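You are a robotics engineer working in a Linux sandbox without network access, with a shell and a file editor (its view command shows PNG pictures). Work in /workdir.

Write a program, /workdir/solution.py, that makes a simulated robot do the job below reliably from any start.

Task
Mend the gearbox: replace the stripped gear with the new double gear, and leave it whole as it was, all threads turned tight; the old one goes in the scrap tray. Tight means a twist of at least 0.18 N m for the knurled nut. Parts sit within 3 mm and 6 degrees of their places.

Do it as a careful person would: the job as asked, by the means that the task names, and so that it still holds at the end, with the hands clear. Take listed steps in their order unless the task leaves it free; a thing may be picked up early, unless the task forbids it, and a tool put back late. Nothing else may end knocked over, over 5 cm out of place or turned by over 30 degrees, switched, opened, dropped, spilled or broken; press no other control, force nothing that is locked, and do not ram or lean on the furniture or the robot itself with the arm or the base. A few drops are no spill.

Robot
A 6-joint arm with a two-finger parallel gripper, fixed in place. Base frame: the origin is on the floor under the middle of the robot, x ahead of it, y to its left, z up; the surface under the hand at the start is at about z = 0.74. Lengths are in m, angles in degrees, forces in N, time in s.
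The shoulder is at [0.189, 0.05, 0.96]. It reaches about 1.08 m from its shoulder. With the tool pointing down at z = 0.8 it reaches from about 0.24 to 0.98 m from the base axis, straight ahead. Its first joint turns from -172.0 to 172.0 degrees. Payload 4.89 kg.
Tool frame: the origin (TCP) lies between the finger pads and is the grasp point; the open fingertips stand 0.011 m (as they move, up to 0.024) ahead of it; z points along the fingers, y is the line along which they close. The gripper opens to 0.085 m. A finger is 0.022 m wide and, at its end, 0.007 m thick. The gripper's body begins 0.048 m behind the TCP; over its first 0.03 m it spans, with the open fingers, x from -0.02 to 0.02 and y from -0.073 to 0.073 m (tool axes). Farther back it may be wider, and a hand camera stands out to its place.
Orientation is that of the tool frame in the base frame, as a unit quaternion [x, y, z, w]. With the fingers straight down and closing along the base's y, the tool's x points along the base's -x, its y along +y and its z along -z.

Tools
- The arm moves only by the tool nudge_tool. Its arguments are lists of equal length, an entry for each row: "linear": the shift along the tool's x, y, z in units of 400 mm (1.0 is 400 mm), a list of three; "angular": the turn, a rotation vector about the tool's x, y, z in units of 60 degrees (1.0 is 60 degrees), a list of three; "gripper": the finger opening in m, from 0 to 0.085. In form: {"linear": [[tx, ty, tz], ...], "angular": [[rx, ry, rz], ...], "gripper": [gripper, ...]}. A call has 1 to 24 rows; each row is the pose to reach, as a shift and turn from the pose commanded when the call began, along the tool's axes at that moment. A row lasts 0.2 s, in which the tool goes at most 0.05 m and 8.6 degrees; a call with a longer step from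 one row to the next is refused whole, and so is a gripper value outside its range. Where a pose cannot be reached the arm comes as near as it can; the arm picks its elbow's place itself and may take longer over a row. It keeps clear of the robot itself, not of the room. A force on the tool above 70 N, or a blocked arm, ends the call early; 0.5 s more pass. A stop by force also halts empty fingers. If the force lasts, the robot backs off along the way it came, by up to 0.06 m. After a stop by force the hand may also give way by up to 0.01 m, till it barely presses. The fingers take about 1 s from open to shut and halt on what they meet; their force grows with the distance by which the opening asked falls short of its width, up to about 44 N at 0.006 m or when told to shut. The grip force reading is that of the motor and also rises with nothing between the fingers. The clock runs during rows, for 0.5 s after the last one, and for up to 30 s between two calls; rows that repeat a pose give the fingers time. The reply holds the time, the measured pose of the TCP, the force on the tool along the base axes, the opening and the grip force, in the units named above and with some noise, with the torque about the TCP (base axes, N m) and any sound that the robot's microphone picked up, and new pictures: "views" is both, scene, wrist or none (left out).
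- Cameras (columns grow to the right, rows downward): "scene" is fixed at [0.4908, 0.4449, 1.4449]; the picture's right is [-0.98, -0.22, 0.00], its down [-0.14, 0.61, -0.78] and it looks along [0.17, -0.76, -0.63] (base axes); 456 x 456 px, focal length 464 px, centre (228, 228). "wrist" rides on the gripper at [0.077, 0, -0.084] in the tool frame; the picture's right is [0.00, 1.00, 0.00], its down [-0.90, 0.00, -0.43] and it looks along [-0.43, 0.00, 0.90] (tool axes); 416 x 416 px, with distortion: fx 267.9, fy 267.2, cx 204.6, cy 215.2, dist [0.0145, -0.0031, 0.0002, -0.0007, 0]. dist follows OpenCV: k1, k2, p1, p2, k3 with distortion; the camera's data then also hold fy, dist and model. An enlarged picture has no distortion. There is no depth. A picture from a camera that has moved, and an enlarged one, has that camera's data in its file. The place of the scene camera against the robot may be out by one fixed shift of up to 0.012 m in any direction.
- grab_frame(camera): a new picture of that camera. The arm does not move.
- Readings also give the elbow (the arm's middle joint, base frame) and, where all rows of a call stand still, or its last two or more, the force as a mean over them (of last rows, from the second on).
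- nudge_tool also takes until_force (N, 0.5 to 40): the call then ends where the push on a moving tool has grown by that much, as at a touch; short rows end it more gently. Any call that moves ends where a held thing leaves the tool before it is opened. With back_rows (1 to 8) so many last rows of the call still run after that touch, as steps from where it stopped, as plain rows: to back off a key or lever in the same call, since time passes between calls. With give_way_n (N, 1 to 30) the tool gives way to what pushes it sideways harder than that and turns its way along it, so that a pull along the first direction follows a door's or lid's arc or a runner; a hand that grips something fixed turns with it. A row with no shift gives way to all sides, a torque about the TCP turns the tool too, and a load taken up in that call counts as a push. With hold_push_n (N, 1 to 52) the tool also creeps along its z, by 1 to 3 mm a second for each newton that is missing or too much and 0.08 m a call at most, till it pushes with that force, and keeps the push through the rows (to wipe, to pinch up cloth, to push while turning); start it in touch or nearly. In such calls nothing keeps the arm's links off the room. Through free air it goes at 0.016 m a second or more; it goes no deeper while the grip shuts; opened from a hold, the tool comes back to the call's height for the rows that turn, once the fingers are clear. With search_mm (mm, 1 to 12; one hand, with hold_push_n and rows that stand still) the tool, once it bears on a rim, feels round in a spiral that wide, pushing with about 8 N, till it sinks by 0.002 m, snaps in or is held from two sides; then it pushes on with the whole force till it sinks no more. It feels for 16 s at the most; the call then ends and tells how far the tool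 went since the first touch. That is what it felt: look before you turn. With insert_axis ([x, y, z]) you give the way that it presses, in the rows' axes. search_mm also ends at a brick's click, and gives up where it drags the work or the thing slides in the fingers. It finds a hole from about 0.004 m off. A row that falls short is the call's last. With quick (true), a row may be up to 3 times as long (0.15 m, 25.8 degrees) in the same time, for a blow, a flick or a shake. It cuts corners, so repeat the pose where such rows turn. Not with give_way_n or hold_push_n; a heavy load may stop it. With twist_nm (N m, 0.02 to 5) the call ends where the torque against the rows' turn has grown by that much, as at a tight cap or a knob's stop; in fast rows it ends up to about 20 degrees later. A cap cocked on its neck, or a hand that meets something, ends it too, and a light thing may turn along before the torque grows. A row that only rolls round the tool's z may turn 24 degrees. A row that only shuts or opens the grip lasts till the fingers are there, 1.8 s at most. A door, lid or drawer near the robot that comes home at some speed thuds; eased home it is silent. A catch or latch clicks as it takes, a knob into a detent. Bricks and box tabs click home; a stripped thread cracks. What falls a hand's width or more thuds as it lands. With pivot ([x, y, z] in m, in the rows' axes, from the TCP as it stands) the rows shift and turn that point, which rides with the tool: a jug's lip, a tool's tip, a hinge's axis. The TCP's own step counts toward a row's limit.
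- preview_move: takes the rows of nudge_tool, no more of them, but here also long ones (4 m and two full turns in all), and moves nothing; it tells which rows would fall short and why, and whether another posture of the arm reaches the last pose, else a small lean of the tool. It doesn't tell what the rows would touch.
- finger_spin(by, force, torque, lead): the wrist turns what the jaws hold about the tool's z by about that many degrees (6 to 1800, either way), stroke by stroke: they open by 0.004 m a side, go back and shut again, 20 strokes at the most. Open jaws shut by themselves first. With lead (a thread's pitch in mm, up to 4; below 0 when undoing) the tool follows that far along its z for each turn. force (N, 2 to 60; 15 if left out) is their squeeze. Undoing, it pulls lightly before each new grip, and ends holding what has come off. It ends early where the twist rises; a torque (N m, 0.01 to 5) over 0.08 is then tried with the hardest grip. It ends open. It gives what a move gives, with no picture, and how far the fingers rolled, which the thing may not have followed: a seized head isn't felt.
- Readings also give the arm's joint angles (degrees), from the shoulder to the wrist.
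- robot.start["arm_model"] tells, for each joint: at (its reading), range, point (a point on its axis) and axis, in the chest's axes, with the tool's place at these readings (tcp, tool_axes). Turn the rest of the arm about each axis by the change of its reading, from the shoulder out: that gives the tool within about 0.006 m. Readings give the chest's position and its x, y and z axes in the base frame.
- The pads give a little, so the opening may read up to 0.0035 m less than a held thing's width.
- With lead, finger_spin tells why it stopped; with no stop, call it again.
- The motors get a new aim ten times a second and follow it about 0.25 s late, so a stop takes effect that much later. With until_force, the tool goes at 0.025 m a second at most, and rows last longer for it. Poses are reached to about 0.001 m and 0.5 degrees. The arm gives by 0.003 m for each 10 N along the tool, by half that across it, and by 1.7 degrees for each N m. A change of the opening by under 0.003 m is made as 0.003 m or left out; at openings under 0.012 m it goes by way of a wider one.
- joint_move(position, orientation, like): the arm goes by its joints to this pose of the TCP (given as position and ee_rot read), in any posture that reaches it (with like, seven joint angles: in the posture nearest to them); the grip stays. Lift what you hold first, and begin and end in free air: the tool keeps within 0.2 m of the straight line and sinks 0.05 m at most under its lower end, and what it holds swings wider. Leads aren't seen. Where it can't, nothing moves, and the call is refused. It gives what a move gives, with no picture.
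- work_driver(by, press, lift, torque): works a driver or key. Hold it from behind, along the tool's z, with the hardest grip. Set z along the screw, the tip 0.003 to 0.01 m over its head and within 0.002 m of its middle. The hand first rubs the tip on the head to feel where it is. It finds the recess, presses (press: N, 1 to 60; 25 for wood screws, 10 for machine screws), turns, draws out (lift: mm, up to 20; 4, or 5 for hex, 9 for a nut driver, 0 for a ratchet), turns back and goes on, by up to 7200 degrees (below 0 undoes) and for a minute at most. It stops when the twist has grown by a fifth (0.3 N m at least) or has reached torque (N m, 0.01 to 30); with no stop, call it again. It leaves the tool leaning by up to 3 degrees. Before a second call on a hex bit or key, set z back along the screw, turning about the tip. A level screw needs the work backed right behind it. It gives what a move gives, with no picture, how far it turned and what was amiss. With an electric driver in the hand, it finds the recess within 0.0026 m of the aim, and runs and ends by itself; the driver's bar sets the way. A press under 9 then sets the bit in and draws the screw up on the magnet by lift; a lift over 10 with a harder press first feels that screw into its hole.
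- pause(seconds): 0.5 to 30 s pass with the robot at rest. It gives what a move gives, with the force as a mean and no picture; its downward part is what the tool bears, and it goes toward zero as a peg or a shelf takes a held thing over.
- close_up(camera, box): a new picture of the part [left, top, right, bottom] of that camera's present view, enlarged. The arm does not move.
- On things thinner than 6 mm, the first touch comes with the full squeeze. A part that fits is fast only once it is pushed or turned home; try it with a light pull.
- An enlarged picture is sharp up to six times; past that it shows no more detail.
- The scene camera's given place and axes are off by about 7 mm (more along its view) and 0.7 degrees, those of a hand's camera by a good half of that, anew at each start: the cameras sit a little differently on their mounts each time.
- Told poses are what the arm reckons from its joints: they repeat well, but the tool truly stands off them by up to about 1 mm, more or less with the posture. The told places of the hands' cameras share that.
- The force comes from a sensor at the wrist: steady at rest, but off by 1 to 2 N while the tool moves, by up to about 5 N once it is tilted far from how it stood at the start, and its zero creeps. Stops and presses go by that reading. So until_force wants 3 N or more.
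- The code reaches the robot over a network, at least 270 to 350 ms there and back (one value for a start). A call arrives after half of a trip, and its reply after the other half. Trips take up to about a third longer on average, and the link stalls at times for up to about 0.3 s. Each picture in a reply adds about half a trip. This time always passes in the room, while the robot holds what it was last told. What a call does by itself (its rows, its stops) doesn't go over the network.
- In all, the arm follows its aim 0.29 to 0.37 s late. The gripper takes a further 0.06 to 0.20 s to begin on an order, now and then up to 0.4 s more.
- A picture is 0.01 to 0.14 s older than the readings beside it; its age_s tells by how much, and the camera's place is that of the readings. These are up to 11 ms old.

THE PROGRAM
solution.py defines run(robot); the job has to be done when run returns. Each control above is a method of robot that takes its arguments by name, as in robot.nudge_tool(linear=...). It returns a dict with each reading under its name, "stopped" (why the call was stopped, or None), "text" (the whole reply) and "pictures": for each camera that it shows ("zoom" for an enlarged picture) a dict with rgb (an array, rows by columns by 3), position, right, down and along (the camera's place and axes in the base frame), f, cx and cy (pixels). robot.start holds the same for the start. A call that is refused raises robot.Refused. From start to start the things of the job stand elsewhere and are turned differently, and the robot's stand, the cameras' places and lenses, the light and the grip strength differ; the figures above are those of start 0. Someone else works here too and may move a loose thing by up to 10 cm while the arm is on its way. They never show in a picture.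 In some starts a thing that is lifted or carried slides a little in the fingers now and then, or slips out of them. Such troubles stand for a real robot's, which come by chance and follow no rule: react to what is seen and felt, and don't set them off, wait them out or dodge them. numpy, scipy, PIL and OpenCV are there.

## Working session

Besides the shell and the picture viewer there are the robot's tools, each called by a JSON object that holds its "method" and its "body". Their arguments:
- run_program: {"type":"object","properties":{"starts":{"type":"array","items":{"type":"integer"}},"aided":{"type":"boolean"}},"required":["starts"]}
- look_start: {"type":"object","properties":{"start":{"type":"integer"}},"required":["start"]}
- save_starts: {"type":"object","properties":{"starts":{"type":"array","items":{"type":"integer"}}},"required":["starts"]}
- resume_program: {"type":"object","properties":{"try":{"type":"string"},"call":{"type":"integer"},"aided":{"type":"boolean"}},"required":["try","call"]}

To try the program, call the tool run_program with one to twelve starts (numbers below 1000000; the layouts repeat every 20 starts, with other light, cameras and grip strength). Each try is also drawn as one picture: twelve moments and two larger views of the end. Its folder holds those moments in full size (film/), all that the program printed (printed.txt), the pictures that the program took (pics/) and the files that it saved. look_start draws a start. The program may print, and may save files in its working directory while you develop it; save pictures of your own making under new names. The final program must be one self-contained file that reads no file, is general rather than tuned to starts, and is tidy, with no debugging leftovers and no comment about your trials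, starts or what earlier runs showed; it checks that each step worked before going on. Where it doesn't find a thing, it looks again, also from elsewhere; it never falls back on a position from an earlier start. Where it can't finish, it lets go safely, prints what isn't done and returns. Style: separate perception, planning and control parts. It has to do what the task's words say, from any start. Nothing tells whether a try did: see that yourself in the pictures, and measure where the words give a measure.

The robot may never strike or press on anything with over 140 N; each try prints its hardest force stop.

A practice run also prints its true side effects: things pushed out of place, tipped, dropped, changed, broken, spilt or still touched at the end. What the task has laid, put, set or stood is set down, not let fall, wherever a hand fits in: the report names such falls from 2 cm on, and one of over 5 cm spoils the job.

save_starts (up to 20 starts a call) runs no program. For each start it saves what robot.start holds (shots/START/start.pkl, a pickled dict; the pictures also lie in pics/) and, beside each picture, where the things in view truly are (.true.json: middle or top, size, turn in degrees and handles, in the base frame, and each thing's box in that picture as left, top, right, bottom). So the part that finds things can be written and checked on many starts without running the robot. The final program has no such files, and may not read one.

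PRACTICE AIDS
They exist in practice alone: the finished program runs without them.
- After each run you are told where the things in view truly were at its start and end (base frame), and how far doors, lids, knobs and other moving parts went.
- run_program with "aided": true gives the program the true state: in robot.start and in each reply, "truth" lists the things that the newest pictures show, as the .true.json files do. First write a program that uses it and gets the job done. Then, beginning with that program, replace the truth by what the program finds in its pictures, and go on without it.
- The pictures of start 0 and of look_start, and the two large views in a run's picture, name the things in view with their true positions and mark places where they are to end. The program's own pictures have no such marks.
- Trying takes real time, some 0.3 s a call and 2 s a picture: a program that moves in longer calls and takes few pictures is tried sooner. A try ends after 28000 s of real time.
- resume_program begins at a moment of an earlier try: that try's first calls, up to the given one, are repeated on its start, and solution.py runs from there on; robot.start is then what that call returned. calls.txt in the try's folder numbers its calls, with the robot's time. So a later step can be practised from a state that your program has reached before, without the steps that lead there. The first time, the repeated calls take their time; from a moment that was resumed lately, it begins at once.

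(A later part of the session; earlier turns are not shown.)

```bash
cd /workdir && sed -n 1,420p src/b_see.py
```

```text
# ======================================================================================
# Perception
# ======================================================================================

GOOD_FIT = 0.55         # share of a part's outline that has to agree with its pose


class Colour:
    """How a material looks: a range of hue, saturation and value, or any value below `gloom`; and a
    mix of red, green and blue that is higher on it than around it, or with `either_way` just different."""

    def __init__(self, mix, hue=(0, 360), saturation=(0, 1), value=(0.12, np.inf), gloom=0, either_way=False):
        self.mix, self.either_way = np.array(mix, np.float32), either_way
        self.hue, self.saturation, self.value, self.gloom = hue, saturation, value, gloom

    def mask(self, picture):
        h, s, v = np.moveaxis(picture.hsv, -1, 0)
        within = ((h - self.hue[0]) % 360 <= self.hue[1] - self.hue[0]) \
            & (s >= self.saturation[0]) & (s <= self.saturation[1]) & (v >= self.value[0]) & (v <= self.value[1])
        return (within | (v < self.gloom)) & picture.clear

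    def contrast(self, picture):
        return cv2.GaussianBlur(picture.rgb @ self.mix, (0, 0), 0.9)

    def strength(self, fall):
        """How much a fall of the contrast, going off the part, speaks for an edge."""
        return np.abs(fall) if self.either_way else fall


TEAL = Colour([-1, 0.5, 0.5], hue=(168, 209), saturation=(0.3, 1))
METAL = Colour([1, -0.3, -0.3], saturation=(0, 0.28), value=(0.3, np.inf))
GREEN = Colour([0, 1, -1], hue=(95, 162), saturation=(0.33, 1))
BLUE = Colour([0, -1, 1], hue=(208, 240), saturation=(0.42, 1))
ORANGE = Colour([1, 0, -1], hue=(11, 34), saturation=(0.42, 1))
BRASS = Colour([0.5, 0.5, -1], hue=(34, 65), saturation=(0.4, 1))
RED = Colour([1, -1, 0], hue=(-20, 11), saturation=(0.33, 1))
BLACK = Colour([0, -0.5, -0.5], saturation=(0, 0.33), value=(0, 0.53), gloom=0.2)
DULL = Colour([0, -0.5, -0.5], saturation=(0, 0.33), value=(0, 0.68))
GREY = Colour([1, -0.3, -0.3], saturation=(0, 0.28))
BRIGHT = Colour([0.33, 0.33, 0.33])
ANY_SHADE = Colour([0.33, 0.33, 0.33], either_way=True)
BOARD_RGB = np.array([62, 115, 134])        # the board under neutral light


def told_camera(shot):
    axes = np.column_stack([shot["right"], shot["down"], shot["along"]])
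    return Pose(shot["position"], Rotation.from_matrix(axes))


class Picture:
    """A picture without distortion. `mount` corrects the camera's told pose and `gains` its colours;
    `blockers` are convex point sets, such as the hand, behind which nothing is seen."""

    def __init__(self, shot, mount=Pose(), blockers=(), gains=1.0):
        self.rgb = (np.asarray(shot["rgb"], float) * gains).astype(np.float32)
        self.hsv = cv2.cvtColor(cv2.GaussianBlur(self.rgb, (0, 0), 0.7) / 255, cv2.COLOR_RGB2HSV)
        self.focal = shot["f"]
        self.centre = np.array([shot["cx"], shot["cy"]]) - 0.5
        self.told = told_camera(shot)
        self.camera = self.told * mount
        self.clear = ~self.draw(blockers, grow=2)

    def project(self, points, camera=None):
        camera = camera or self.camera
        local = (points - camera.p) @ camera.rot.as_matrix()
        return local[..., :2] / np.maximum(local[..., 2:], 5 * MM) * self.focal + self.centre

    def cast(self, z, pixels=None):
        """The points at height z that pixels show; all pixels if none are given."""
        if pixels is None:
            pixels = np.moveaxis(np.indices(self.clear.shape)[::-1], 0, -1)
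        flat = (pixels - self.centre) / self.focal
        rays = np.concatenate([flat, np.ones_like(flat[..., :1])], axis=-1) @ self.camera.rot.as_matrix().T
        return self.camera.p + rays * (z - self.camera.p[2]) / np.minimum(rays[..., 2:], -1e-3)

    def scale(self, point):
        """Pixels per metre at a point."""
        return self.focal / max(self.camera.inv().apply(point)[2], 0.02)

    def draw(self, solids, grow=0, fine=1):
        """The mask of convex point sets, `fine` times as large as the picture."""
        canvas = np.zeros(np.array(self.rgb.shape[:2]) * fine, np.uint8)
        for solid in solids:
            fill(canvas, (self.project(solid) + 0.5) * fine - 0.5)
        if grow:
            canvas = cv2.dilate(canvas, np.ones((2 * grow + 1,) * 2, np.uint8))
        return canvas > 0


def fill(canvas, pixels, value=1.0):
    """Paints the convex hull of pixel positions (column, row)."""
    hull = cv2.convexHull(np.rint(np.clip(pixels, -3e4, 3e4) * 8).astype(np.int32))
    return cv2.fillConvexPoly(canvas, hull, float(value), shift=3)


def disc(radius):
    return cv2.getStructuringElement(cv2.MORPH_ELLIPSE, (2 * radius + 1,) * 2)


def patches(mask):
    """The pixel positions (column, row) of each connected patch of a mask, the largest first."""
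    _, labels, stats, _ = cv2.connectedComponentsWithStats(mask.astype(np.uint8))
    largest = 1 + np.argsort(-stats[1:, cv2.CC_STAT_AREA])[:40]
    return [np.argwhere(labels == label)[:, ::-1] for label in largest]


def sample(image, pixels, order=1):
    """The image's values at pixel positions (column, row); 0 outside it."""
    return map_coordinates(np.asarray(image, np.float32), [pixels[..., 1], pixels[..., 0]], order=order)


class Plan:
    """A grid on a horizontal plane, onto which pictures are laid out as seen from above."""

    def __init__(self, centre, half, z, cell):
        self.cell = cell
        steps = np.arange(-round(half / cell), round(half / cell) + 1) * cell
        x, y = np.meshgrid(centre[0] + steps, centre[1] + steps)
        self.points = np.stack([x, y, np.full_like(x, z)], axis=-1)

    def cells(self, points):
        """The (column, row) positions of points on the grid."""
        return (points[..., :2] - self.points[0, 0, :2]) / self.cell

    def read(self, image, points):
        """The values of an image on the grid at points; those of its border outside it."""
        cells = np.clip(np.rint(self.cells(points)).astype(int), 0, len(image) - 1)
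        return image[cells[..., 1], cells[..., 0]]

    def lay(self, picture, mask):
        return sample(mask, picture.project(self.points))

    def stamp(self, outline, yaw, size):
        """A footprint, turned by yaw, as a square image of 2 * size + 1 cells."""
        corners = level([0, 0, 0], yaw).apply(stretch(outline, 0, 0))[:, :2] / self.cell + size
        return fill(np.zeros((2 * size + 1,) * 2, np.float32), corners)


def total(image, stamp):
    """At each cell, the sum of the image under the stamp."""
    return cv2.filter2D(np.asarray(image, np.float32), -1, stamp, borderType=cv2.BORDER_CONSTANT)


def find_board(picture, z):
    """The pose of the teal project board (x along its length) or None, and whether all of it is seen."""
    plan = Plan([0.5, 0.0], 1.2, z, 4 * MM)
    teal = (plan.lay(picture, TEAL.mask(picture)) > 0.5).astype(np.uint8)
    found = patches(cv2.morphologyEx(teal, cv2.MORPH_OPEN, np.ones((5, 5), np.uint8)))
    if not found or len(found[0]) * plan.cell ** 2 < 0.15 * BOARD_SIZE.prod():
        return None, False
    points = plan.points[found[0][:, 1], found[0][:, 0], :2]
    centre, (length, width), angle = cv2.minAreaRect(points.astype(np.float32))
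    whole = np.abs(np.sort([length, width])[::-1] - BOARD_SIZE).max() < 30 * MM
    return level([*centre, z], (angle + (90 if width > length else 0)) * DEG), whole


def board_mask(picture, board, margin=0.0):
    return beyond(board, BOARD_SIZE, picture.cast(board.p[2])) < -margin


def white_balance(picture, board):
    """Gains that give the board its neutral colour. Red, of which it has little, follows the others."""
    gains = BOARD_RGB / np.median(picture.rgb[board_mask(picture, board) & TEAL.mask(picture)], axis=0)
    return np.array([gains.mean(), *gains[1:]])


def find_footprints(picture, shape, mask, z, centre, reach, least=0.55):
    """Rough level poses of a part that rests at height z near `centre`, best first: the places
    where its footprint is filled by the mask and the ring around it is not."""
    cell = np.clip(shape.radius / 25, 1 * MM, 2 * MM)
    plan = Plan(centre, reach + shape.radius + 10 * MM, z + shape.waist, cell)
    filled, seen = plan.lay(picture, mask), plan.lay(picture, picture.clear)
    size = round((shape.radius + 10 * MM) / cell)
    yaws = np.arange(0, 180, 4) * DEG if shape.oblong else [0.0]
    scores = []
    for yaw in yaws:
        inner = plan.stamp(shape.footprint, yaw, size)
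        outer = cv2.dilate(inner, disc(round(8 * MM / cell))) - inner
        inside = total(filled, inner) / np.maximum(total(seen, inner), 0.7 * inner.sum())
        around = total(filled, outer) / np.maximum(total(seen, outer), 0.3 * outer.sum())
        scores.append(inside - around)
    best, best_yaw = np.max(scores, axis=0), np.argmax(scores, axis=0)
    best[np.linalg.norm(plan.points[..., :2] - centre[:2], axis=-1) > reach] = -1
    found = []
    while best.max() > least and len(found) < 4:
        at = np.unravel_index(best.argmax(), best.shape)
        found.append(level([*plan.points[at][:2], z], yaws[best_yaw[at]]))
        best[np.linalg.norm(plan.points - plan.points[at], axis=-1) < shape.radius] = -1
    return found


def project_edges(picture, pose, edges):
    """Pixel positions of a part's edge points, and the unit normals there that point off the part."""
    points, outward = edges[:, :3], edges[:, 3:] * 0.1 * MM
    pixels = picture.project(pose.apply(points))
    along = picture.project(pose.apply(points + np.cross(UP, outward))) - pixels
    normals = along[:, ::-1] * [1, -1] / np.maximum(np.linalg.norm(along, axis=1, keepdims=True), 1e-9)
    side = np.sum((picture.project(pose.apply(points + outward)) - pixels) * normals, axis=1)
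    return pixels, normals * np.where(side < 0, -1, 1)[:, None]


def visible_edges(picture, shape, pose, hidden_by=()):
    """The edge points that lie on the part's outline in the picture, and those of its holes' rims."""
    body = picture.draw([pose.apply(solid) for solid in shape.solids], fine=3)
    clear = picture.clear & ~picture.draw(hidden_by, grow=1)
    clear[:3], clear[-3:], clear[:, :3], clear[:, -3:] = False, False, False, False
    pixels, normals = project_edges(picture, pose, shape.edges)
    outline = sample(clear, pixels, 0) > 0
    for distance in (1.0, 2.5):
        outline &= sample(body, (pixels + distance * normals) * 3 + 1, 0) == 0
    rims = sample(clear, picture.project(pose.apply(shape.rims[:, :3])), 0) > 0
    return shape.edges[outline], shape.rims[rims]


def find_edges(picture, colour, pixels, normals, reach):
    """Where the strongest edge of a colour lies along each normal, and how strong it is."""
    image = colour.contrast(picture)
    steps = np.arange(-np.ceil(reach) - 0.5, np.ceil(reach) + 0.6, 0.5)
    line = pixels[:, None] + steps[None, :, None] * normals[:, None]
    across = (normals[:, ::-1] * [1, -1])[:, None]
    profile = np.mean([sample(image, line + k * across) for k in (-1, 0, 1)], axis=0)
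    fall = colour.strength(profile[:, :-2] - profile[:, 2:])
    peak = fall.argmax(axis=1).clip(1, fall.shape[1] - 2)
    a, b, c = (fall[np.arange(len(peak)), peak + k] for k in (-1, 0, 1))
    offset = steps[peak + 1] + 0.25 * np.clip((a - c) / np.minimum(a - 2 * b + c, -1e-6), -2, 2)
    return pixels + offset[:, None] * normals, b


class Matches:
    """Edge points of a part, each paired with the nearest edge of the right kind in a picture."""

    def __init__(self, picture, shape, colour, pose, reach, hidden_by=(), holes=True):
        outline, rims = visible_edges(picture, shape, pose, hidden_by)
        self.picture, self.scale, self.expected = picture, picture.scale(pose.p), len(outline)
        rows = [np.zeros((0, 8))]
        for edges, look, on_outline in ((outline, colour, 1), (rims, BRIGHT, 0)):
            if len(edges) and (on_outline or holes):
                pixels, normals = project_edges(picture, pose, edges)
                found, fall = find_edges(picture, look, pixels, normals, max(reach * self.scale, 1.5))
                strong = fall > max(2.5, 0.2 * np.percentile(fall, 75))
                rows.append(np.column_stack([edges[:, :3], found, normals,
                                             np.full(len(edges), on_outline)])[strong])
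        rows = np.vstack(rows)
        self.points, self.found, self.normals = rows[:, :3], rows[:, 3:5], rows[:, 5:7]
        self.on_outline = rows[:, 7] > 0

    def errors(self, pose, swell=0.0, camera=None):
        """Distances from the part's edges to those found; glare makes an outline `swell`."""
        pixels = self.picture.project(pose.apply(self.points), camera)
        return np.sum((self.found - pixels) * self.normals, axis=1) / self.scale - swell * self.on_outline

    def residuals(self, pose, swell, camera=None, slack=0.15 * MM):
        """Weighted errors that pay little heed to stray edges."""
        errors = self.errors(pose, swell, camera) / slack
        weight = np.sqrt(60 / max(len(errors), 60)) * slack / (0.15 * MM)
        return weight * np.sign(errors) * np.sqrt(np.log1p(errors ** 2))

    def agreement(self, pose, swell, camera=None):
        """The share of the expected outline that is there."""
        close = np.abs(self.errors(pose, swell, camera)) < max(0.35 * MM, 0.8 / self.scale)
        return np.sum(close & self.on_outline) / max(self.expected, 20)


def align(picture, shape, colour, guess, reach, hidden_by=()):
    """The shift across the picture and the turn that lay the part's outline best on the edges."""
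    image = colour.contrast(picture)
    slope_v, slope_u = np.gradient(image)
    scale = picture.scale(guess.p)
    steps = np.arange(-reach, reach + 1e-9, max(0.4 * MM, 1 / scale)) * scale
    shifts = np.array(list(itertools.product(steps, steps)))
    turns = {0: [0.0], np.pi: np.arange(-4, 4.1, 0.8) * DEG}.get(
        shape.period, np.linspace(-0.5, 0.5, 8, endpoint=False) * shape.period)
    best = (-np.inf, guess)
    for turn in turns:
        pose = guess.turned(turn)
        outline = visible_edges(picture, shape, pose, hidden_by)[0]
        if len(outline) < 10:
            continue
        pixels, normals = project_edges(picture, pose, outline[::max(1, len(outline) // 150)])
        at = pixels[None] + shifts[:, None]
        fall = -sample(slope_u, at, 0) * normals[:, 0] - sample(slope_v, at, 0) * normals[:, 1]
        scores = np.tanh(colour.strength(fall) / 8).mean(axis=1)
        if scores.max() > best[0]:
            steer = np.column_stack([picture.project(pose.p + axis * MM) - picture.project(pose.p)
                                     for axis in np.eye(3)[:2]]) / MM
            best = (scores.max(), pose.shifted([*np.linalg.solve(steer, shifts[scores.argmax()]), 0]))
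    return best[1]


def fit(picture, shape, colour, guess, reach, height_play=0.0, hinge=(0, 0, 0), hidden_by=(), holes=True):
    """The pose of a part from its edges, and the share of its outline that agrees with that pose.
    Its height is that of the guess, give or take the play; it may tilt a little about the hinge's direction."""
    start = align(picture, shape, colour, guess, reach, hidden_by)
    spin = start.rot.apply(UP) * bool(shape.period)

    def unpack(y):
        turn = y[3] * 3 * DEG * np.array(hinge) + y[4] * 5 * DEG * spin
        return start.varied([y[0] * reach, y[1] * reach, y[2] * height_play, *turn]), y[5] * 0.15 * MM

    x = np.zeros(6)
    for search in np.array([1.5, 1.0, 0.6, 0.6]) * MM:
        matches = Matches(picture, shape, colour, unpack(x)[0], search, hidden_by, holes)
        x = least_squares(lambda y: np.append(matches.residuals(*unpack(y), slack=search / 3), y), x).x
    return unpack(x)[0], matches.agreement(*unpack(x))


def tooth_phase(picture, colour, top, teeth=SMALL_TEETH):
    """The direction of one tooth of a small gear, from the pattern of its top face."""
    angle = np.arange(240) * 2 * np.pi / 240
    ring = np.array([[top + radius * heading(a) for a in angle] for radius in np.arange(8.5, 11, 0.5) * MM])
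    pixels = picture.project(ring)
    values, seen = sample(colour.contrast(picture), pixels), sample(picture.clear, pixels, 0)
    values = (values - np.sum(values * seen) / max(seen.sum(), 1)) * seen
    return np.angle(np.sum(values * np.exp(1j * teeth * angle))) / teeth


def measure_flat(picture, shape, colour, near):
    """The pose of a part that rests level near a point, or None. Its x runs towards the big hole
    of the bridge, and along both a big and a small tooth of a double gear."""
    for guess in find_footprints(picture, shape, colour.mask(picture), near[2], near, 25 * MM):
        if shape is BRIDGE_SHAPE:
            hole, metal = stretch(circle(5 * MM, OUTPUT_SEAT[0]), shape.height, shape.height), METAL.mask(picture)
            guess = min((guess, guess.turned(np.pi)), key=lambda g: metal[picture.draw([g.apply(hole)])].sum())
        pose, agreement = fit(picture, shape, colour, guess, 4 * MM)
        if agreement > GOOD_FIT:
            if shape is DOUBLE_SHAPE:
                small = tooth_phase(picture, BRIGHT, pose.apply([0, 0, shape.height]))
                pose = min((pose.turned(k * BIG_PITCH) for k in range(BIG_TEETH // 2)),
                           key=lambda p: abs(wrap(p.yaw - small, SMALL_PITCH)))
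            return pose
    return None


def measure_held(picture, shape, colour, guess, hinge):
    """The pose of a part in fingers that close along `hinge`, or None. One picture tells little
    about its height, so that is kept as expected unless the part has plainly slid."""
    pose, agreement = fit(picture, shape, colour, guess, 5 * MM, hinge=hinge)
    if agreement < 0.75 or np.linalg.norm(np.cross(pose.p - guess.p, hinge)) > 1.3 * MM:
        pose, agreement = fit(picture, shape, colour, guess, 5 * MM, 3 * MM, hinge)
    return pose if agreement > GOOD_FIT else None


def gearbox_works(frame):
    return [frame.apply(solid) for solid in GEARBOX_WORKS]


def find_gearbox(picture, board):
    """The pose of the gearbox's plate, x along it either way, in a picture of the board; or None."""
    mask = board_mask(picture, board) & picture.clear & ~TEAL.mask(picture) & ~RED.mask(picture)
    for guess in find_footprints(picture, PLATE_SHAPE, mask, board.p[2] + PLATE_ABOVE_BOARD, board.p, 0.3, 0.35):
        pose, agreement = fit(picture, PLATE_SHAPE, METAL, guess, 10 * MM, 3 * MM, hidden_by=gearbox_works(guess))
        if agreement > GOOD_FIT:
            return pose.at_height(guess.p[2])
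    return None


def face_output_gear(picture, frame):
    """The frame with its x towards the blue gear, or None if that is not plain to see."""
    blue = BLUE.mask(picture)
    frames = [frame, frame.turned(np.pi)]
    shares = [blue[picture.draw([OUTPUT_SHAPE.surroundings(f * Pose(OUTPUT_SEAT), 0)])].mean() for f in frames]
    return frames[np.argmax(shares)] if max(shares) > 0.05 + 2 * min(shares) else None


def find_tray(picture, board, last=None):
    """The pose of the scrap tray or None; it is sought first where it was last."""
    if last is not None:
        pose, agreement = fit(picture, TRAY_SHAPE, RED, last, 12 * MM)
        if agreement > 0.8:
            return pose
    for guess in find_footprints(picture, TRAY_SHAPE, RED.mask(picture), board.p[2], board.p, 0.42, 0.45):
        pose, agreement = fit(picture, TRAY_SHAPE, RED, guess, 12 * MM)
        return pose if agreement > GOOD_FIT else guess
    return None


def find_fixtures(picture, board, things):
    """Prisms round whatever stands on the board besides the known things."""
    known = picture.draw([solid for _, solid in things], grow=4)
    strange = board_mask(picture, board, 8 * MM) & picture.clear & ~TEAL.mask(picture) & ~known
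    z = board.p[2]
    return [stretch(picture.cast(z + FIXTURE_HEIGHT / 2, cv2.convexHull(patch.astype(np.int32))[:, 0])[:, :2],
                    z, z + FIXTURE_HEIGHT) for patch in patches(strange) if len(patch) >= 3]


def calibrate(pictures, frame):
    """The hand camera's true place on its mount, and the gearbox's pose, from pictures of the
    plate taken with the hand turned different ways. Also gives the worst picture's agreement."""
    plays = np.array([8 * MM] * 3 + [1 * DEG] * 3 + [20 * MM] * 2 + [0.01 * MM] + [0.3 * DEG] * 2
                     + [5 * DEG] + [0.3 * MM] * len(pictures))
    starts = [align(picture, PLATE_SHAPE, METAL, frame, 20 * MM, gearbox_works(frame)) for picture in pictures]
    matches = [Matches(picture, PLATE_SHAPE, METAL, start, 4 * MM, gearbox_works(start))
               for picture, start in zip(pictures, starts)]

    def unpack(y):
        return Pose().varied(y[:6] * plays[:6]), frame.varied(y[6:12] * plays[6:12]), (y * plays)[12:]

    def residuals(y, slack):
        mount, pose, swells = unpack(y)
        return np.concatenate([y] + [m.residuals(pose, swell, m.picture.told * mount, slack)
                                     for m, swell in zip(matches, swells)])

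    x = np.zeros(len(plays))
    for search in np.array([12, 4, 2, 1, 1]) * MM:
        x = least_squares(residuals, x, args=(search / 4,)).x
        mount, pose, swells = unpack(x)
        for picture in pictures:
            picture.camera = picture.told * mount
        matches = [Matches(picture, PLATE_SHAPE, METAL, pose, min(search, 3 * MM), gearbox_works(pose))
                   for picture in pictures]
    return mount, level(pose.p, pose.yaw), min(m.agreement(pose, s) for m, s in zip(matches, swells))


def evidence(picture, colour, board, things, z):
    """For each pixel, whether a part of a colour, at about height z, is there (1) or is not (-1).
    It is 0 on thin lines, and where a known thing, given as (colour, solid), looks alike or may hide it."""
    on_board, seen = board_mask(picture, board, 3 * MM), colour.mask(picture)
    margin = max(2, round(1.5 * MM * picture.scale(picture.cast(z, picture.centre))))
    alike = ~on_board & (colour is METAL)
```

```bash
cd /workdir && sed -n 420,510p src/b_see.py
```

```text
    alike = ~on_board & (colour is METAL)
    for look, solid in sorted(things, key=lambda thing: thing[1][:, 2].max()):
        same = look is colour or (look is GREY and colour in (METAL, BLACK))
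        alike[picture.draw([solid], grow=margin * same)] = same
    hidden = picture.draw([solid for _, solid in things if solid[:, 2].max() > z]) | ~picture.clear
    if colour is BLACK:         # its faces may shine
        seen |= GREY.mask(picture) & on_board & ~picture.draw([solid for _, solid in things], grow=margin)
        hidden |= DULL.mask(picture)
    stout = cv2.morphologyEx((seen & ~alike).astype(np.uint8), cv2.MORPH_OPEN, disc(margin))
    return stout.astype(np.float32) - (~seen & ~hidden)


def shows(picture, signs, shape, pose):
    """Whether the evidence in a picture leaves a part at its pose."""
    return signs[picture.draw([pose.apply(solid) for solid in shape.bulk])].sum() >= 0


def find_blobs(picture, signs, shape, z):
    """The middles of the patches of evidence that might be a part, as pixel positions."""
    found = [(patch.mean(axis=0), len(patch)) for patch in patches(signs > 0)]
    return [pixel for pixel, size in found if 0.12 < size / picture.scale(picture.cast(z, pixel)) ** 2 / shape.area < 3]


def climb(merit, x, steps):
    """The local maximum of a function, by the given steps either way; they halve when none gains."""
    best = merit(x)
    for _ in range(5):
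        gained = True
        while gained:
            gained = False
            for step in (*steps, *-steps):
                value = merit(x + step)
                if value > best:
                    best, x, gained = value, x + step, True
        steps = steps / 2
    return x


def locate(pictures, shape, colour, board, things, near):
    """The pose of a part that may lie any way up near a point, from its silhouettes; or None."""
    floor, across = board.p[2], np.arange(-30, 31, 3) * MM
    grid = np.array(list(itertools.product(near[0] + across, near[1] + across, floor + np.arange(-6, 88, 3) * MM)))
    votes = [sample(cv2.GaussianBlur(evidence(picture, colour, board, things, floor).clip(0), (0, 0),
                                     10 * MM * picture.scale(near)), picture.project(grid)) for picture in pictures]
    middle = grid[(np.sum(votes, axis=0) - np.max(votes, axis=0)).argmax()]
    views = [(picture, evidence(picture, colour, board, things, middle[2])) for picture in pictures]
    areas = [shape.area * picture.scale(middle) ** 2 * len(views) for picture in pictures]

    def posed(x):
        return Pose(x[:3], Rotation.from_euler("ZYX", x[3:])) * Pose([0, 0, -shape.waist])

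    def covered(pose, grow=0):
        solids = [pose.apply(solid) for solid in shape.bulk]
        for picture, signs in views:
            mask = picture.draw(solids, grow=round(grow * picture.scale(middle)))
            if colour is METAL and not grow:        # its sides may mirror the board
                yield np.where(picture.draw(shape.upper_faces(pose))[mask], signs[mask], signs[mask].clip(-0.2))
            else:
                yield signs[mask]

    def merit(x):
        pose = posed(x)
        gap = (pose.apply(shape.corners)[:, 2].min() - floor) / MM
        sunk = max(-gap - 0.7, 0) * (beyond(board, BOARD_SIZE, pose.p) < 0)
        unlikely = 0.05 * sunk + 0.012 * np.clip(gap - 0.7, 0, 3) + 0.01 * pose.tilt / np.pi
        if colour is BLACK and pose.tilt > 155 * DEG:       # with its shadow, an upright nut looks much like that
            unlikely += 0.055
        return sum(signs.sum() / area for signs, area in zip(covered(pose), areas)) - unlikely

    def peak(place, pitch, roll):
        start = max((np.append(place, np.array([yaw, pitch, roll]) * DEG) for yaw in range(0, 180, 6)), key=merit)
        steps = block_diag(3 * MM * Rotation.from_euler("z", -start[3]).as_matrix(), 12 * DEG * np.eye(3))
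        return climb(merit, start, steps if shape.oblong else steps[:5])

    slopes = ((-20, 0, 20), (-45, 0, 45)) if shape.oblong else (range(-150, 181, 30), [0])
    free = max((peak(middle, *slope) for slope in itertools.product(*slopes)), key=merit)
    flat = [peak([*free[:2], floor + rise], pitch, 0)
            for rise, pitch in ((shape.waist, 0), (shape.height - shape.waist, 180))]
    pose = posed(max([free, *flat], key=merit))
    inside, around = (np.concatenate(list(covered(pose, grow))) for grow in (0, 5 * MM))
    witnesses = sum(signs.sum() > 0.25 * area / len(views) for signs, area in zip(covered(pose), areas))
    if witnesses < 2 or inside.sum() < 0.6 * np.abs(inside).sum() or around.sum() > 1.15 * inside.sum():
        return None
    if shape.oblong and pose.tilt > np.pi / 2:
        pose = pose * Pose([0, 0, shape.height], TOOL_DOWN)
    return pose
```

```bash
cd /workdir && cat src/c_plan.py
```

```text
# ======================================================================================
# Planning
# ======================================================================================

TABLE_Z = 0.74
HOVER = 60 * MM                 # how far short of a grasp the hand stops to look
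JAW_ROOM = 16 * MM              # how much wider than a part the fingers open
SHUT = 13 * MM                  # the opening of fingers that touch or push
SHOVE_RUN_UP = 24 * MM          # how far short of a part a push begins
LEANS = (-60 * DEG, 40 * DEG)   # how far the hand can lean near the board: camera up, camera down


class Grip:
    """A place to close the fingers on a part: across `width`, between two heights on its axis,
    with the fingertips at height `tips`. On a hub they must not go lower, for the wheel is there.
    The hand can be turned about the axis in steps of `period`, and set off along the part's x by `offsets`."""

    def __init__(self, width, low, high, tips, period=30 * DEG, hub=False, offsets=(0,)):
        self.width, self.low, self.high, self.tips = np.array([width, low, high, tips]) * MM
        self.period, self.hub, self.offsets = period, hub, np.array(offsets) * MM

    def contact(self, tool):
        """The length of the line of contact with the pads, for a tool pose in the part's frame."""
        line = tool.inv().apply(np.outer(np.linspace(self.low, self.high, 21), UP))
        on_pad = (np.abs(line[:, 0]) < 10.5 * MM) & (line[:, 2] < fingertip(self.width) - 0.5 * MM)
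        return on_pad.mean() * (self.high - self.low)


class Part:
    """A loose part: how it looks, how it is gripped, where it belongs, and where it is.
    It is fitted with the first of its grips."""

    def __init__(self, name, shape, colour, grips, seat, pin_top):
        self.name, self.shape, self.colour, self.grips = name, shape, colour, grips
        self.seat = seat                    # its place in the gearbox
        self.entry = pin_top - seat[2]      # how far above its seat it meets its pin
        self.seated = True
        self.pose = None                    # where it rests, if that is known
        self.last_place = None              # where it was, if not
        self.tumbled = False                # it may lie any way up
        self.shunned = []                   # hand yaws at which the fingers met something

    def rest(self, pose, seated=False):
        self.pose, self.seated, self.tumbled, self.shunned = pose, seated, False, []

    def lose(self, place, tumbled):
        self.pose, self.seated, self.last_place = None, False, place
        self.tumbled |= tumbled


class Hold:
    """A part in the hand: by which grip, and its pose in the tool frame."""

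    def __init__(self, part, grip, pose):
        self.part, self.grip, self.pose = part, grip, pose
        self.doubtful = False

    @property
    def square(self):
        """Whether the part can be fitted like this, by an upright hand."""
        return self.grip is self.part.grips[0] and not self.doubtful and abs(self.pose.p[0]) < 15 * MM \
            and (hand_pose([0, 0, 0], 0) * self.pose).tilt < 3.5 * DEG

    def corners(self, tool):
        return (tool * self.pose).apply(self.part.shape.corners)


def make_parts():
    """The two nuts, the bridge, the output gear, the stripped gear and the new gear."""
    wheel, bar = Grip(55.5, 0, 8, 1.3), Grip(28, 0, 8, 1.3, np.pi, offsets=range(-60, 61, 20))
    nuts = [Part("knurled nut", NUT_SHAPE, BLACK, [Grip(26, 4, 14, 3)], seat, STUD_TOP) for seat in NUT_SEATS]
    bridge = Part("bearing bridge", BRIDGE_SHAPE, METAL, [bar], BRIDGE_SEAT, STUD_TOP)
    output = Part("output gear", OUTPUT_SHAPE, BLUE, [Grip(14, 8, 26, 11, hub=True), wheel], OUTPUT_SEAT, AXLE_TOP)
    old, new = (Part(name, DOUBLE_SHAPE, colour, [Grip(23, 8, 20, 9.7, SMALL_PITCH, hub=True), wheel],
                     DOUBLE_SEAT, AXLE_TOP) for name, colour in (("stripped gear", ORANGE), ("new double gear", GREEN)))
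    new.seated = False
    return nuts, bridge, output, old, new


class Bench:
    """What is known about the things on the table."""

    def __init__(self):
        self.board_z = TABLE_Z + BOARD_THICKNESS
        self.board = self.frame = self.tray = None
        self.plan = self.bare = None        # a grid over the board, and where it is bare
        self.fixtures = []
        self.nuts, self.bridge, self.output, self.old, self.new = make_parts()
        self.parts = [*self.nuts, self.bridge, self.output, self.old, self.new]

    @property
    def plate_z(self):
        return self.board_z + PLATE_ABOVE_BOARD

    @property
    def safe_z(self):
        """The height above which nothing on the board is in the way."""
        return self.plate_z + GEARBOX_TOP + 8 * MM

    def seat(self, part):
        return self.frame * Pose(part.seat)

    def place_board(self, board):
        self.board = board.at_height(self.board_z)
        self.plan = Plan(board.p, 0.42, self.board_z, 1.5 * MM)

    def place_gearbox(self, frame):
        self.frame = frame
        for part in self.parts:
            if part.seated:
                part.pose = self.seat(part)

    def things(self, *skip):
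        """What stands on the board besides the parts to skip, as (colour, convex point set)."""
        things = [(GREY, solid) for solid in self.fixtures]
        groups = [(self.frame, BLACK, [GEARBOX_BASE]), (self.frame, METAL, GEARBOX_METAL),
                  (self.frame, BRASS, [MOTOR_PINION]), (self.tray, RED, TRAY_SOLIDS)]
        groups += [(part.pose, part.colour, part.shape.bulk) for part in self.parts if part not in skip]
        return things + [(colour, pose.apply(solid)) for pose, colour, solids in groups
                         if pose is not None for solid in solids]

    def at_gearbox(self, part):
        """Whether a part is in the gearbox, lies on it or leans on it."""
        corners = part.pose.apply(part.shape.corners)
        return beyond(self.frame, PLATE_SIZE, corners).min() < 3 * MM and corners[:, 2].max() > self.plate_z - 8 * MM

    def in_tray(self, part):
        return self.tray is not None and beyond(self.tray, TRAY_SIZE, part.pose.p) < -8 * MM \
            and part.pose.apply(part.shape.corners)[:, 2].min() < self.board_z + 12 * MM

    def on_stud(self, part):
        return part in self.nuts and part.pose.tilt < 12 * DEG and any(
            apart(part.pose.p, self.seat(nut).p) < 4 * MM for nut in self.nuts) \
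            and 25 * MM < part.pose.p[2] - self.plate_z < STUD_TOP + 2 * MM

    def buries(self, point):
        """Whether the middle of a part at a point would be in the gearbox's plate, or under it."""
        return beyond(self.frame, PLATE_SIZE, point) < 0 and point[2] < self.plate_z + 2 * MM

    def floor(self, part):
        """The height at which a part would lie flat, where it is."""
        return self.board_z + TRAY_FLOOR * self.in_tray(part)

    def lies_flat(self, part):
        return part.pose.tilt < 9 * DEG and abs(part.pose.p[2] - self.floor(part)) < 2.5 * MM

    def settle(self, part, pose):
        """Takes a roughly measured pose; a part that is about level, or about on its seat, is so."""
        part.pose, part.tumbled = level(pose.p, pose.yaw) if pose.tilt < 7 * DEG else pose, True
        if self.lies_flat(part):
            part.pose = level([*pose.p[:2], self.floor(part)], pose.yaw)
        elif part not in self.nuts and pose.tilt < 6 * DEG and np.linalg.norm(pose.p - self.seat(part).p) < 2 * MM:
            part.rest(self.seat(part), seated=True)

    def likely_places(self, picture, pixels, last):
        """The points that pixels show on the gearbox or the board, nearest to `last` first; then those just off it."""
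        points = []
        for pixel in pixels:
            high = picture.cast(self.plate_z + 15 * MM, pixel)
            on_gearbox = beyond(self.frame, PLATE_SIZE, high) < 0
            points.append(high if on_gearbox else picture.cast(self.board_z + 10 * MM, pixel))
        return sorted((point for point in points if beyond(self.board, BOARD_SIZE, point) < 40 * MM),
                      key=lambda point: (beyond(self.board, BOARD_SIZE, point) > 0,
                                         apart(point, self.frame.p if last is None else last)))


class Relief:
    """The height of whatever stands on the table. What is beside the board is not known, and
    is taken to rise with the distance from it."""

    MARGINS = np.array([8, 5, 3, 1.5]) * MM

    def __init__(self, bench, *skip):
        self.plan = plan = bench.plan
        off = beyond(bench.board, BOARD_SIZE + 12 * MM, plan.points)
        ground = np.where(off < 0, 0, 1.4 * np.maximum(off - 30 * MM, 0) - BOARD_THICKNESS) + bench.board_z
        tops = np.zeros(ground.shape, np.float32)
        for solid in sorted((solid for _, solid in bench.things(*skip)), key=lambda solid: solid[:, 2].max()):
            fill(tops, plan.cells(solid), solid[:, 2].max())
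        for part in skip:
            if part.seated:     # its own pin is inside it
                fill(tops, plan.cells(part.pose.apply(stretch(circle(5 * MM), 0, 0))), part.pose.p[2])
        self.heights = np.maximum(ground, tops).astype(np.float32)
        self.grown = np.dstack([cv2.dilate(self.heights, disc(round(margin / plan.cell))) for margin in self.MARGINS])

    def room(self, points):
        """How much room the points have to their sides, up to the widest margin; 0 for none."""
        return self.MARGINS[np.all(points[:, 2:] > self.plan.read(self.grown, points), axis=0)].max(initial=0)


class Reach:
    """Which poses the arm can take in its present posture, from the robot's arm model."""

    MARGIN = 13 * DEG
    LOWEST_WRIST = TABLE_Z + 0.15       # keeps the wrist's housings above everything on the board

    def __init__(self, start):
        model = start["arm_model"]
        chest = Pose(start["chest position"], Rotation.from_matrix(np.transpose(start["chest axes"])))
        used = [i for i, (low, high) in enumerate(model["range"]) if high > low]
        self.rest = np.array(model["at"])[used] * DEG
        self.limits = np.array(model["range"])[used] * DEG + [self.MARGIN, -self.MARGIN]
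        self.points = chest.apply(np.array(model["point"])[used])
        self.axes = chest.rot.apply(np.array(model["axis"])[used])
        self.tool = chest * Pose(model["tcp"], Rotation.from_matrix(np.transpose(model["tool_axes"])))
        self.base = self.points[0]

    def forward(self, joints):
        """The tool's pose, its Jacobian and a point on each joint's axis."""
        link, columns = Pose(), []
        for point, axis, turn in zip(self.points, self.axes, joints - self.rest):
            columns.append((link.apply(point), link.rot.apply(axis)))
            rot = Rotation.from_rotvec(axis * turn)
            link = link * Pose(point - rot.apply(point), rot)
        tool = link * self.tool
        jacobian = np.array([[*np.cross(axis, tool.p - point), *axis] for point, axis in columns]).T
        return tool, jacobian, np.array([point for point, _ in columns])

    def inward(self, point):
        """The direction from a point towards the robot."""
        return np.arctan2(self.base[1] - point[1], self.base[0] - point[0])

    def twist(self, tool):
        """How far the hand is rolled from having its camera towards the robot."""
        return wrap(tool.yaw - self.inward(tool.p))

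    def allows(self, tool):
        joints = self.rest.copy()
        joints[0] += wrap(self.inward(tool.p) - self.inward(self.tool.p))
        joints[-1] -= self.twist(tool) - self.twist(self.tool)
        for _ in range(25):
            joints = np.clip(joints, *self.limits.T)
            pose, jacobian, points = self.forward(joints)
            error = pose.change_to(tool)
            if np.linalg.norm(error) < 0.5 * MM:
                return points[-3:-1, 2].min() > self.LOWEST_WRIST
            joints += np.clip(jacobian.T @ np.linalg.solve(jacobian @ jacobian.T + 1e-4 * np.eye(6), error),
                              -0.4, 0.4)
        return False

    def first(self, candidates):
        return next((tool for tool in candidates if self.allows(tool)), None)

    def span(self, z):
        """How far from the first joint's axis an upright hand can be at a height."""
        return next(radius for radius in np.arange(1.2, 0, -0.01)
                    if self.allows(hand_pose([self.base[0] + radius, self.base[1], z], np.pi)))


class Planner:
    """Chooses the hand's poses: to look, to grip, to set down, to fit, and on the way there."""

    def __init__(self, bench, reach, camera):
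        self.bench, self.reach, self.camera = bench, reach, camera
        housing = camera.apply(stretch(rectangle(54 * MM, 54 * MM), -30 * MM, 5 * MM))
        wrist = stretch(circle(47 * MM, corners=8), -0.3, -0.1)

        def hand(*openings):
            return spread([solid for opening in openings for solid in hand_solids(opening)] + [housing, wrist], 4 * MM)

        self.span = reach.span(bench.safe_z + 50 * MM) - 10 * MM
        self.open_hand, self.shut_hand = hand(FULL_OPENING), hand(SHUT)
        self.hands = {grip: hand(grip.width, grip.width + JAW_ROOM) for part in bench.parts for grip in part.grips}

    @property
    def working_yaw(self):
        """The hand's yaw at the gearbox: fingers closing across it, the wrist near mid range."""
        return self.easier(self.bench.frame, 0.0)

    def easier(self, pose, turn):
        """Of the two hand yaws in line with a pose's own plus `turn`, the one that twists the wrist less."""
        return min((pose.yaw + turn, pose.yaw + turn + np.pi),
                   key=lambda yaw: abs(self.reach.twist(hand_pose(pose.p, yaw))))

    def route(self, start, target, hold):
        """Waypoints over everything on the board; the last is the target, or above it if it is low.
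        A slanting hand goes upright on the way."""
        poses = [start, target]
        if max(slant(start), slant(target)) > 30 * DEG:
            poses[1:1] = [hand_pose(pose.p, pose.yaw) for pose in poses]
        hang = [pose.p[2] - hold.corners(pose)[:, 2].min() for pose in poses if hold]
        least_z = self.bench.safe_z + max([fingertip(0.0) + 3 * MM] + hang)
        if start.is_near(target.at_height(start.p[2]), 6 * MM, 10 * DEG):
            return [target.at_height(max(target.p[2], min(start.p[2], least_z)))]
        return [self.within_reach(pose.at_height(max(pose.p[2], least_z))) for pose in poses]

    def within_reach(self, pose):
        """The pose, drawn in towards the robot as far as needed."""
        inward = heading(self.reach.inward(pose.p))
        return self.reach.first(pose.shifted(inward * d) for d in np.arange(0, 0.16, 0.01)) or pose

    # ---- views

    def view(self, target, yaw, height, back, side=0.0, lean=0.0):
        """The tool pose that puts the camera `height` above a point, `back` from it along its own yaw."""
        place = target + UP * height + back * heading(yaw) + side * heading(yaw + np.pi / 2)
        return hand_pose(place, yaw, lean) * Pose(-self.camera.p)

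    def overview(self, target, yaw, height):
        """A reachable pose from which the camera sees far around a point, or None."""
        return self.reach.first(self.view(target, yaw, rise, rise * np.tan(lean + 11 * DEG), lean=lean)
                                for rise in height * np.array([1, 0.85, 0.7]) for lean in np.arange(0, 41, 8) * DEG)

    def board_views(self):
        """Views of the board: the whole of it first, then each end from nearer by, then from higher up."""
        board = self.bench.board
        yaw = self.easier(board, np.pi / 2)
        for along, turn, height in ((0, 0, 0.47), (0.18, 25, 0.36), (-0.18, -25, 0.36), (0, 30, 0.55)):
            pose = self.overview(board.apply([along, 0, 0]), yaw + turn * DEG, height)
            if pose is not None:
                yield pose

    def gearbox_view(self):
        return self.reach.first(self.view(self.bench.frame.p, self.working_yaw, 0.175, 0.07, side)
                                for side in (0, 0.04, -0.04, 0.08, -0.08))

    def calibration_views(self):
        """Views of the plate that differ in yaw, in height and in sideways place."""
        centre, yaw = self.bench.frame.p, self.working_yaw
        way = -np.sign(self.reach.twist(hand_pose(centre, yaw))) or 1.0
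        views = [(2, 0.25, 0.045, 0.0), (1, 0.35, 0.05, 0.0), (1, 0.18, 0.03, 0.0),
                 (0, 0.25, 0.045, 0.085), (0, 0.25, 0.045, -0.085)]
        poses = [self.view(centre, yaw + way * quarters * np.pi / 2, height, back, side)
                 for quarters, height, back, side in views]
        return [pose for pose in poses if self.reach.allows(pose)]

    def inspection_views(self, point):
        """Up to four slanting views of a point, from as different sides as the arm can manage."""
        relief, views = Relief(self.bench), []
        height = max(self.bench.safe_z + 0.12 - point[2], 0.19)
        for twist in np.arange(-135, 136, 22.5) * DEG:
            poses = (self.view(point, self.reach.inward(point) + twist, height, height * np.tan(lean + 36 * DEG),
                               lean=lean) for lean in np.array([0, 8, 16]) * DEG)
            views.append(self.reach.first(pose for pose in poses if relief.room(pose.apply(self.open_hand)) > 5 * MM))
        views = [view for view in views if view is not None]
        return [views[i] for i in np.unique(np.rint(np.linspace(0, len(views) - 1, 4)).astype(int))] if views else []

    # ---- gripping

    def grasp(self, part, present):
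        """The best tool pose and hold to pick a part up with, or None. The hand is square to the part
        if it can be; else the part is held so that it can be set down as nearly upright as possible."""
        relief, best = Relief(self.bench, part), (np.inf, None)
        for cost, grip, yaw, pitch in sorted(self.grasp_turns(part, present), key=lambda option: option[0]):
            if cost >= best[0]:
                break
            if not self.reach.allows(part.pose * backed_off(hand_pose([0, 0, 0], yaw, pitch), HOVER)):
                continue
            for extra, on_part in self.grasp_places(grip, yaw, pitch):
                if cost + extra >= best[0]:
                    break
                tool = part.pose * on_part
                room = relief.room(tool.apply(self.hands[grip]))
                room = room and min(room, relief.room(backed_off(tool, 25 * MM).apply(self.hands[grip])))
                total_cost = cost + extra + (Relief.MARGINS[0] - room) / MM
                if room and total_cost < best[0]:
                    if not (self.reach.allows(tool) and self.reach.allows(tool.raised(25 * MM))):
                        break
                    best = total_cost, (tool, Hold(part, grip, on_part.inv()))
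        return best[1]

    def grasp_turns(self, part, present):
        """The ways to turn the hand against a part, as (cost, grip, yaw, pitch) in the part's frame."""
        for grip in part.grips:
            for yaw, pitch in itertools.product(np.arange(0, 2 * np.pi - 1e-6, grip.period),
                                                np.arange(-180, 180, 4) * DEG):
                tool = part.pose * hand_pose([0, 0, 0], yaw, pitch)
                askew = np.arcsin(min(abs(tool.rot.apply([0, 1, 0])[2]), 1))
                if slant(tool) > 1e-3 - LEANS[0] or askew > 40 * DEG:
                    continue
                cost = 4 * (bool(pitch) or grip is not part.grips[0]) + 2 * (grip is not part.grips[0])
                cost += 15 * abs(pitch - np.clip(pitch, *LEANS)) + 2 * abs(pitch) + 2 * slant(tool) + 3 * askew
                cost += 0.3 * abs(self.reach.twist(tool)) + 0.5 * abs(wrap(tool.yaw - present.yaw))
                cost += 5 * sum(abs(wrap(tool.yaw - other, np.pi)) < 25 * DEG for other in part.shunned)
                if part.shape.oblong:
                    cost += abs(self.reach.twist(self.bench.seat(part) * hand_pose([0, 0, 0], yaw)))
                yield cost, grip, yaw, pitch

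    def grasp_places(self, grip, yaw, pitch):
        """The ways to lay the pads on a grip, as (cost, tool pose in the part's frame), cheapest first."""
        middle, places = (grip.low + grip.high) / 2, []
        for aside, back in itertools.product(np.arange(-9, 10, 3) * MM, np.arange(-3, 9.1, 1.5) * MM):
            tool = hand_pose(UP * middle, yaw, pitch) * Pose([aside, 0, middle - grip.tips - back - fingertip(grip.width)])
            contact = grip.contact(tool)
            if contact < 3.5 * MM or (grip.hub and tool.apply(self.hands[grip])[:, 2].min() < grip.tips - 0.6 * MM):
                continue
            cost = 0.5 * max(8 - contact / MM, 0) + 0.1 * (abs(aside) + abs(back)) / MM
            places += [(cost + 6 * bool(x) + 0.03 * abs(x) / MM, tool.shifted([x, 0, 0])) for x in grip.offsets]
        return sorted(places, key=lambda place: place[0])

    def shove(self, part):
        """The ends of a level stroke of the shut fingers that pushes a part to where it can be gripped, or None."""
        bench, relief, options = self.bench, Relief(self.bench, part), []
        fixed = Relief(bench, *(loose for loose in bench.parts if not loose.seated))
        body = part.pose.apply(spread(part.shape.bulk, 6 * MM))
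        middle = body.mean(axis=0)
        for cost, start, way in self.shove_starts(part, body):
            for length in np.arange(0, 0.15, 8 * MM):
                end, shift = start.shifted(way * length), way * max(length - 0.6 * SHOVE_RUN_UP, 0)
                if not relief.room(end.apply(self.shut_hand)) or beyond(bench.board, BOARD_SIZE, middle + shift) > -20 * MM:
                    break
                cost += 20 * np.mean(fixed.plan.read(fixed.heights, body + shift) > body[:, 2] + 3 * MM)
                if length > SHOVE_RUN_UP:
                    lying = level(middle + shift, part.pose.yaw).at_height(bench.board_z)
                    gain = np.mean([self.room_to_grip(r, part.grips[0], lying) for r in (relief, fixed)]) / MM
                    too_far = max(apart(lying.p, self.reach.base) - self.span, 0) / MM
                    options.append((cost + 0.02 * length / MM + 0.2 * too_far - gain, start, end))
        return next((stroke for _, *stroke in sorted(options, key=lambda option: option[0])
                     if self.reach.allows(stroke[1])), None)

    def shove_starts(self, part, body):
        """The reachable ways to begin a push, as (cost, tool pose, direction). The fingers may point outwards."""
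        middle = body.mean(axis=0)
        outwards = heading(self.reach.inward(middle) + np.pi / 2)
        for turn, aside in itertools.product(range(0, 360, 90 if part.shape.oblong else 30), (0, 8 * MM, -8 * MM)):
            way, yaw = heading(part.pose.yaw + turn * DEG), self.easier(part.pose, (turn + 90) * DEG)
            along = (body - middle) @ way
            tips = middle + way * (along.min() - SHOVE_RUN_UP) + np.cross(UP, way) * aside
            heel = body[along < along.min() + 6 * MM, 2].min()
            hands = (backed_off(hand_pose(tips, yaw).varied([0, 0, 0, *outwards * lean]), fingertip(SHUT))
                     for lean in np.array([0, 15, 30]) * DEG)
            start = self.reach.first(hand.raised(heel + 2 * MM - hand.apply(self.shut_hand)[:, 2].min()) for hand in hands)
            if start:
                shunned = sum(abs(wrap(start.yaw - other, np.pi)) < 25 * DEG for other in part.shunned)
                yield 0.1 * abs(aside) / MM + 2 * slant(start) + 5 * shunned, start, way

    def room_to_grip(self, relief, grip, pose):
        """The most room that an upright hand has at a part that lies flat."""
        return max(relief.room((pose * hand_pose([x, 0, grip.tips + fingertip(grip.width)], yaw)).apply(self.hands[grip]))
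                   for x in grip.offsets for yaw in np.arange(0, np.pi, max(grip.period, 45 * DEG)))

    # ---- setting down

    def parking(self, hold, present):
        """The tool pose that sets the held part on bare board near its seat, as upright as the hand
        can turn it, where an upright hand can reach it; or None."""
        bench, plan, hand = self.bench, self.bench.plan, self.hands[hold.grip]
        relief = Relief(bench, hold.part)
        bare = bench.bare & (np.abs(relief.heights - bench.board_z) < 1 * MM)
        spare = cv2.distanceTransform(bare.astype(np.uint8), cv2.DIST_L2, 3) * plan.cell
        near = np.linalg.norm((plan.points - self.reach.base)[..., :2], axis=-1) < self.span
        places = plan.points[::6, ::6][(near & (spare > 15 * MM))[::6, ::6]]
        body = hold.pose.apply(spread(hold.part.shape.bulk, 6 * MM))
        leans = np.arange(LEANS[0], LEANS[1] + 1e-3, 1 * DEG)
        ideal = 0.0 if hold.square else min(leans, key=lambda lean: (hand_pose([0, 0, 0], 0, lean) * hold.pose).tilt)
        options = []
        for yaw, lean in itertools.product(self.working_yaw + np.arange(0, 360, 30) * DEG,
                                           {ideal, 0.9 * ideal, 0.75 * ideal}):
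            tool = hand_pose([0, 0, 0], yaw, lean)
            points = tool.apply(np.vstack([body, hand[hand[:, 2] > -20 * MM]]))
            low = points[points[:, 2] < points[:, 2].min() + 20 * MM]
            margins = plan.read(spare, places[:, None] + low).min(axis=1)
            wanted = 28 * MM if (tool * hold.pose).tilt < 45 * DEG else 60 * MM     # for a leaning hand to come
            costs = 10 * np.linalg.norm(places - bench.seat(hold.part).p, axis=1) + 40 * np.maximum(wanted - margins, 0)
            found = 0
            for i in np.argsort(costs)[margins[np.argsort(costs)] > 5 * MM]:
                there = tool.shifted(places[i] + UP * (0.1 * MM - low[:, 2].min()))
                if relief.room(there.raised(0.5 * MM).apply(hand)) > 5 * MM:
                    turning = 0.3 * abs(self.reach.twist(there)) + 0.2 * abs(wrap(yaw - present.yaw))
                    options.append((costs[i] + turning + 20 * (there * hold.pose).tilt, there))
                    found += 1
                    if found == 3:
                        break
        return self.reach.first(tool for _, tool in sorted(options, key=lambda option: option[0])
                                if self.reach.allows(backed_off(tool, HOVER)))

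    def tray_place(self, hold):
        """The tool pose that sets the held part in the middle of the tray, or None."""
        relief = Relief(self.bench, hold.part)
        tools = [hand_pose(self.bench.tray.p + UP * TRAY_FLOOR, self.working_yaw + turn * DEG) * Pose(-hold.pose.p)
                 for turn in (0, 45, -45, 90, -90, 135, -135)]
        return self.reach.first(sorted(tools, key=lambda tool: -relief.room(tool.apply(self.hands[hold.grip]))))

    def seating(self, hold, mate_phase):
        """The upright tool pose at which the held part is on its seat. A gear is turned to mesh
        with the small gear beside it, which has a tooth towards `mate_phase`."""
        frame, yaw = self.bench.frame, self.working_yaw
        now = (hand_pose([0, 0, 0], yaw) * hold.pose).yaw
        if hold.part.shape.oblong:
            yaw += wrap(frame.yaw - now)
        elif mate_phase is not None:
            ahead = (mate_phase - frame.yaw) * SMALL_TEETH
            yaw += wrap(frame.yaw + np.pi + (np.pi - ahead) / BIG_TEETH - now, BIG_PITCH)
        return hand_pose(self.bench.seat(hold.part).p, yaw) * Pose(-hold.pose.p)
```

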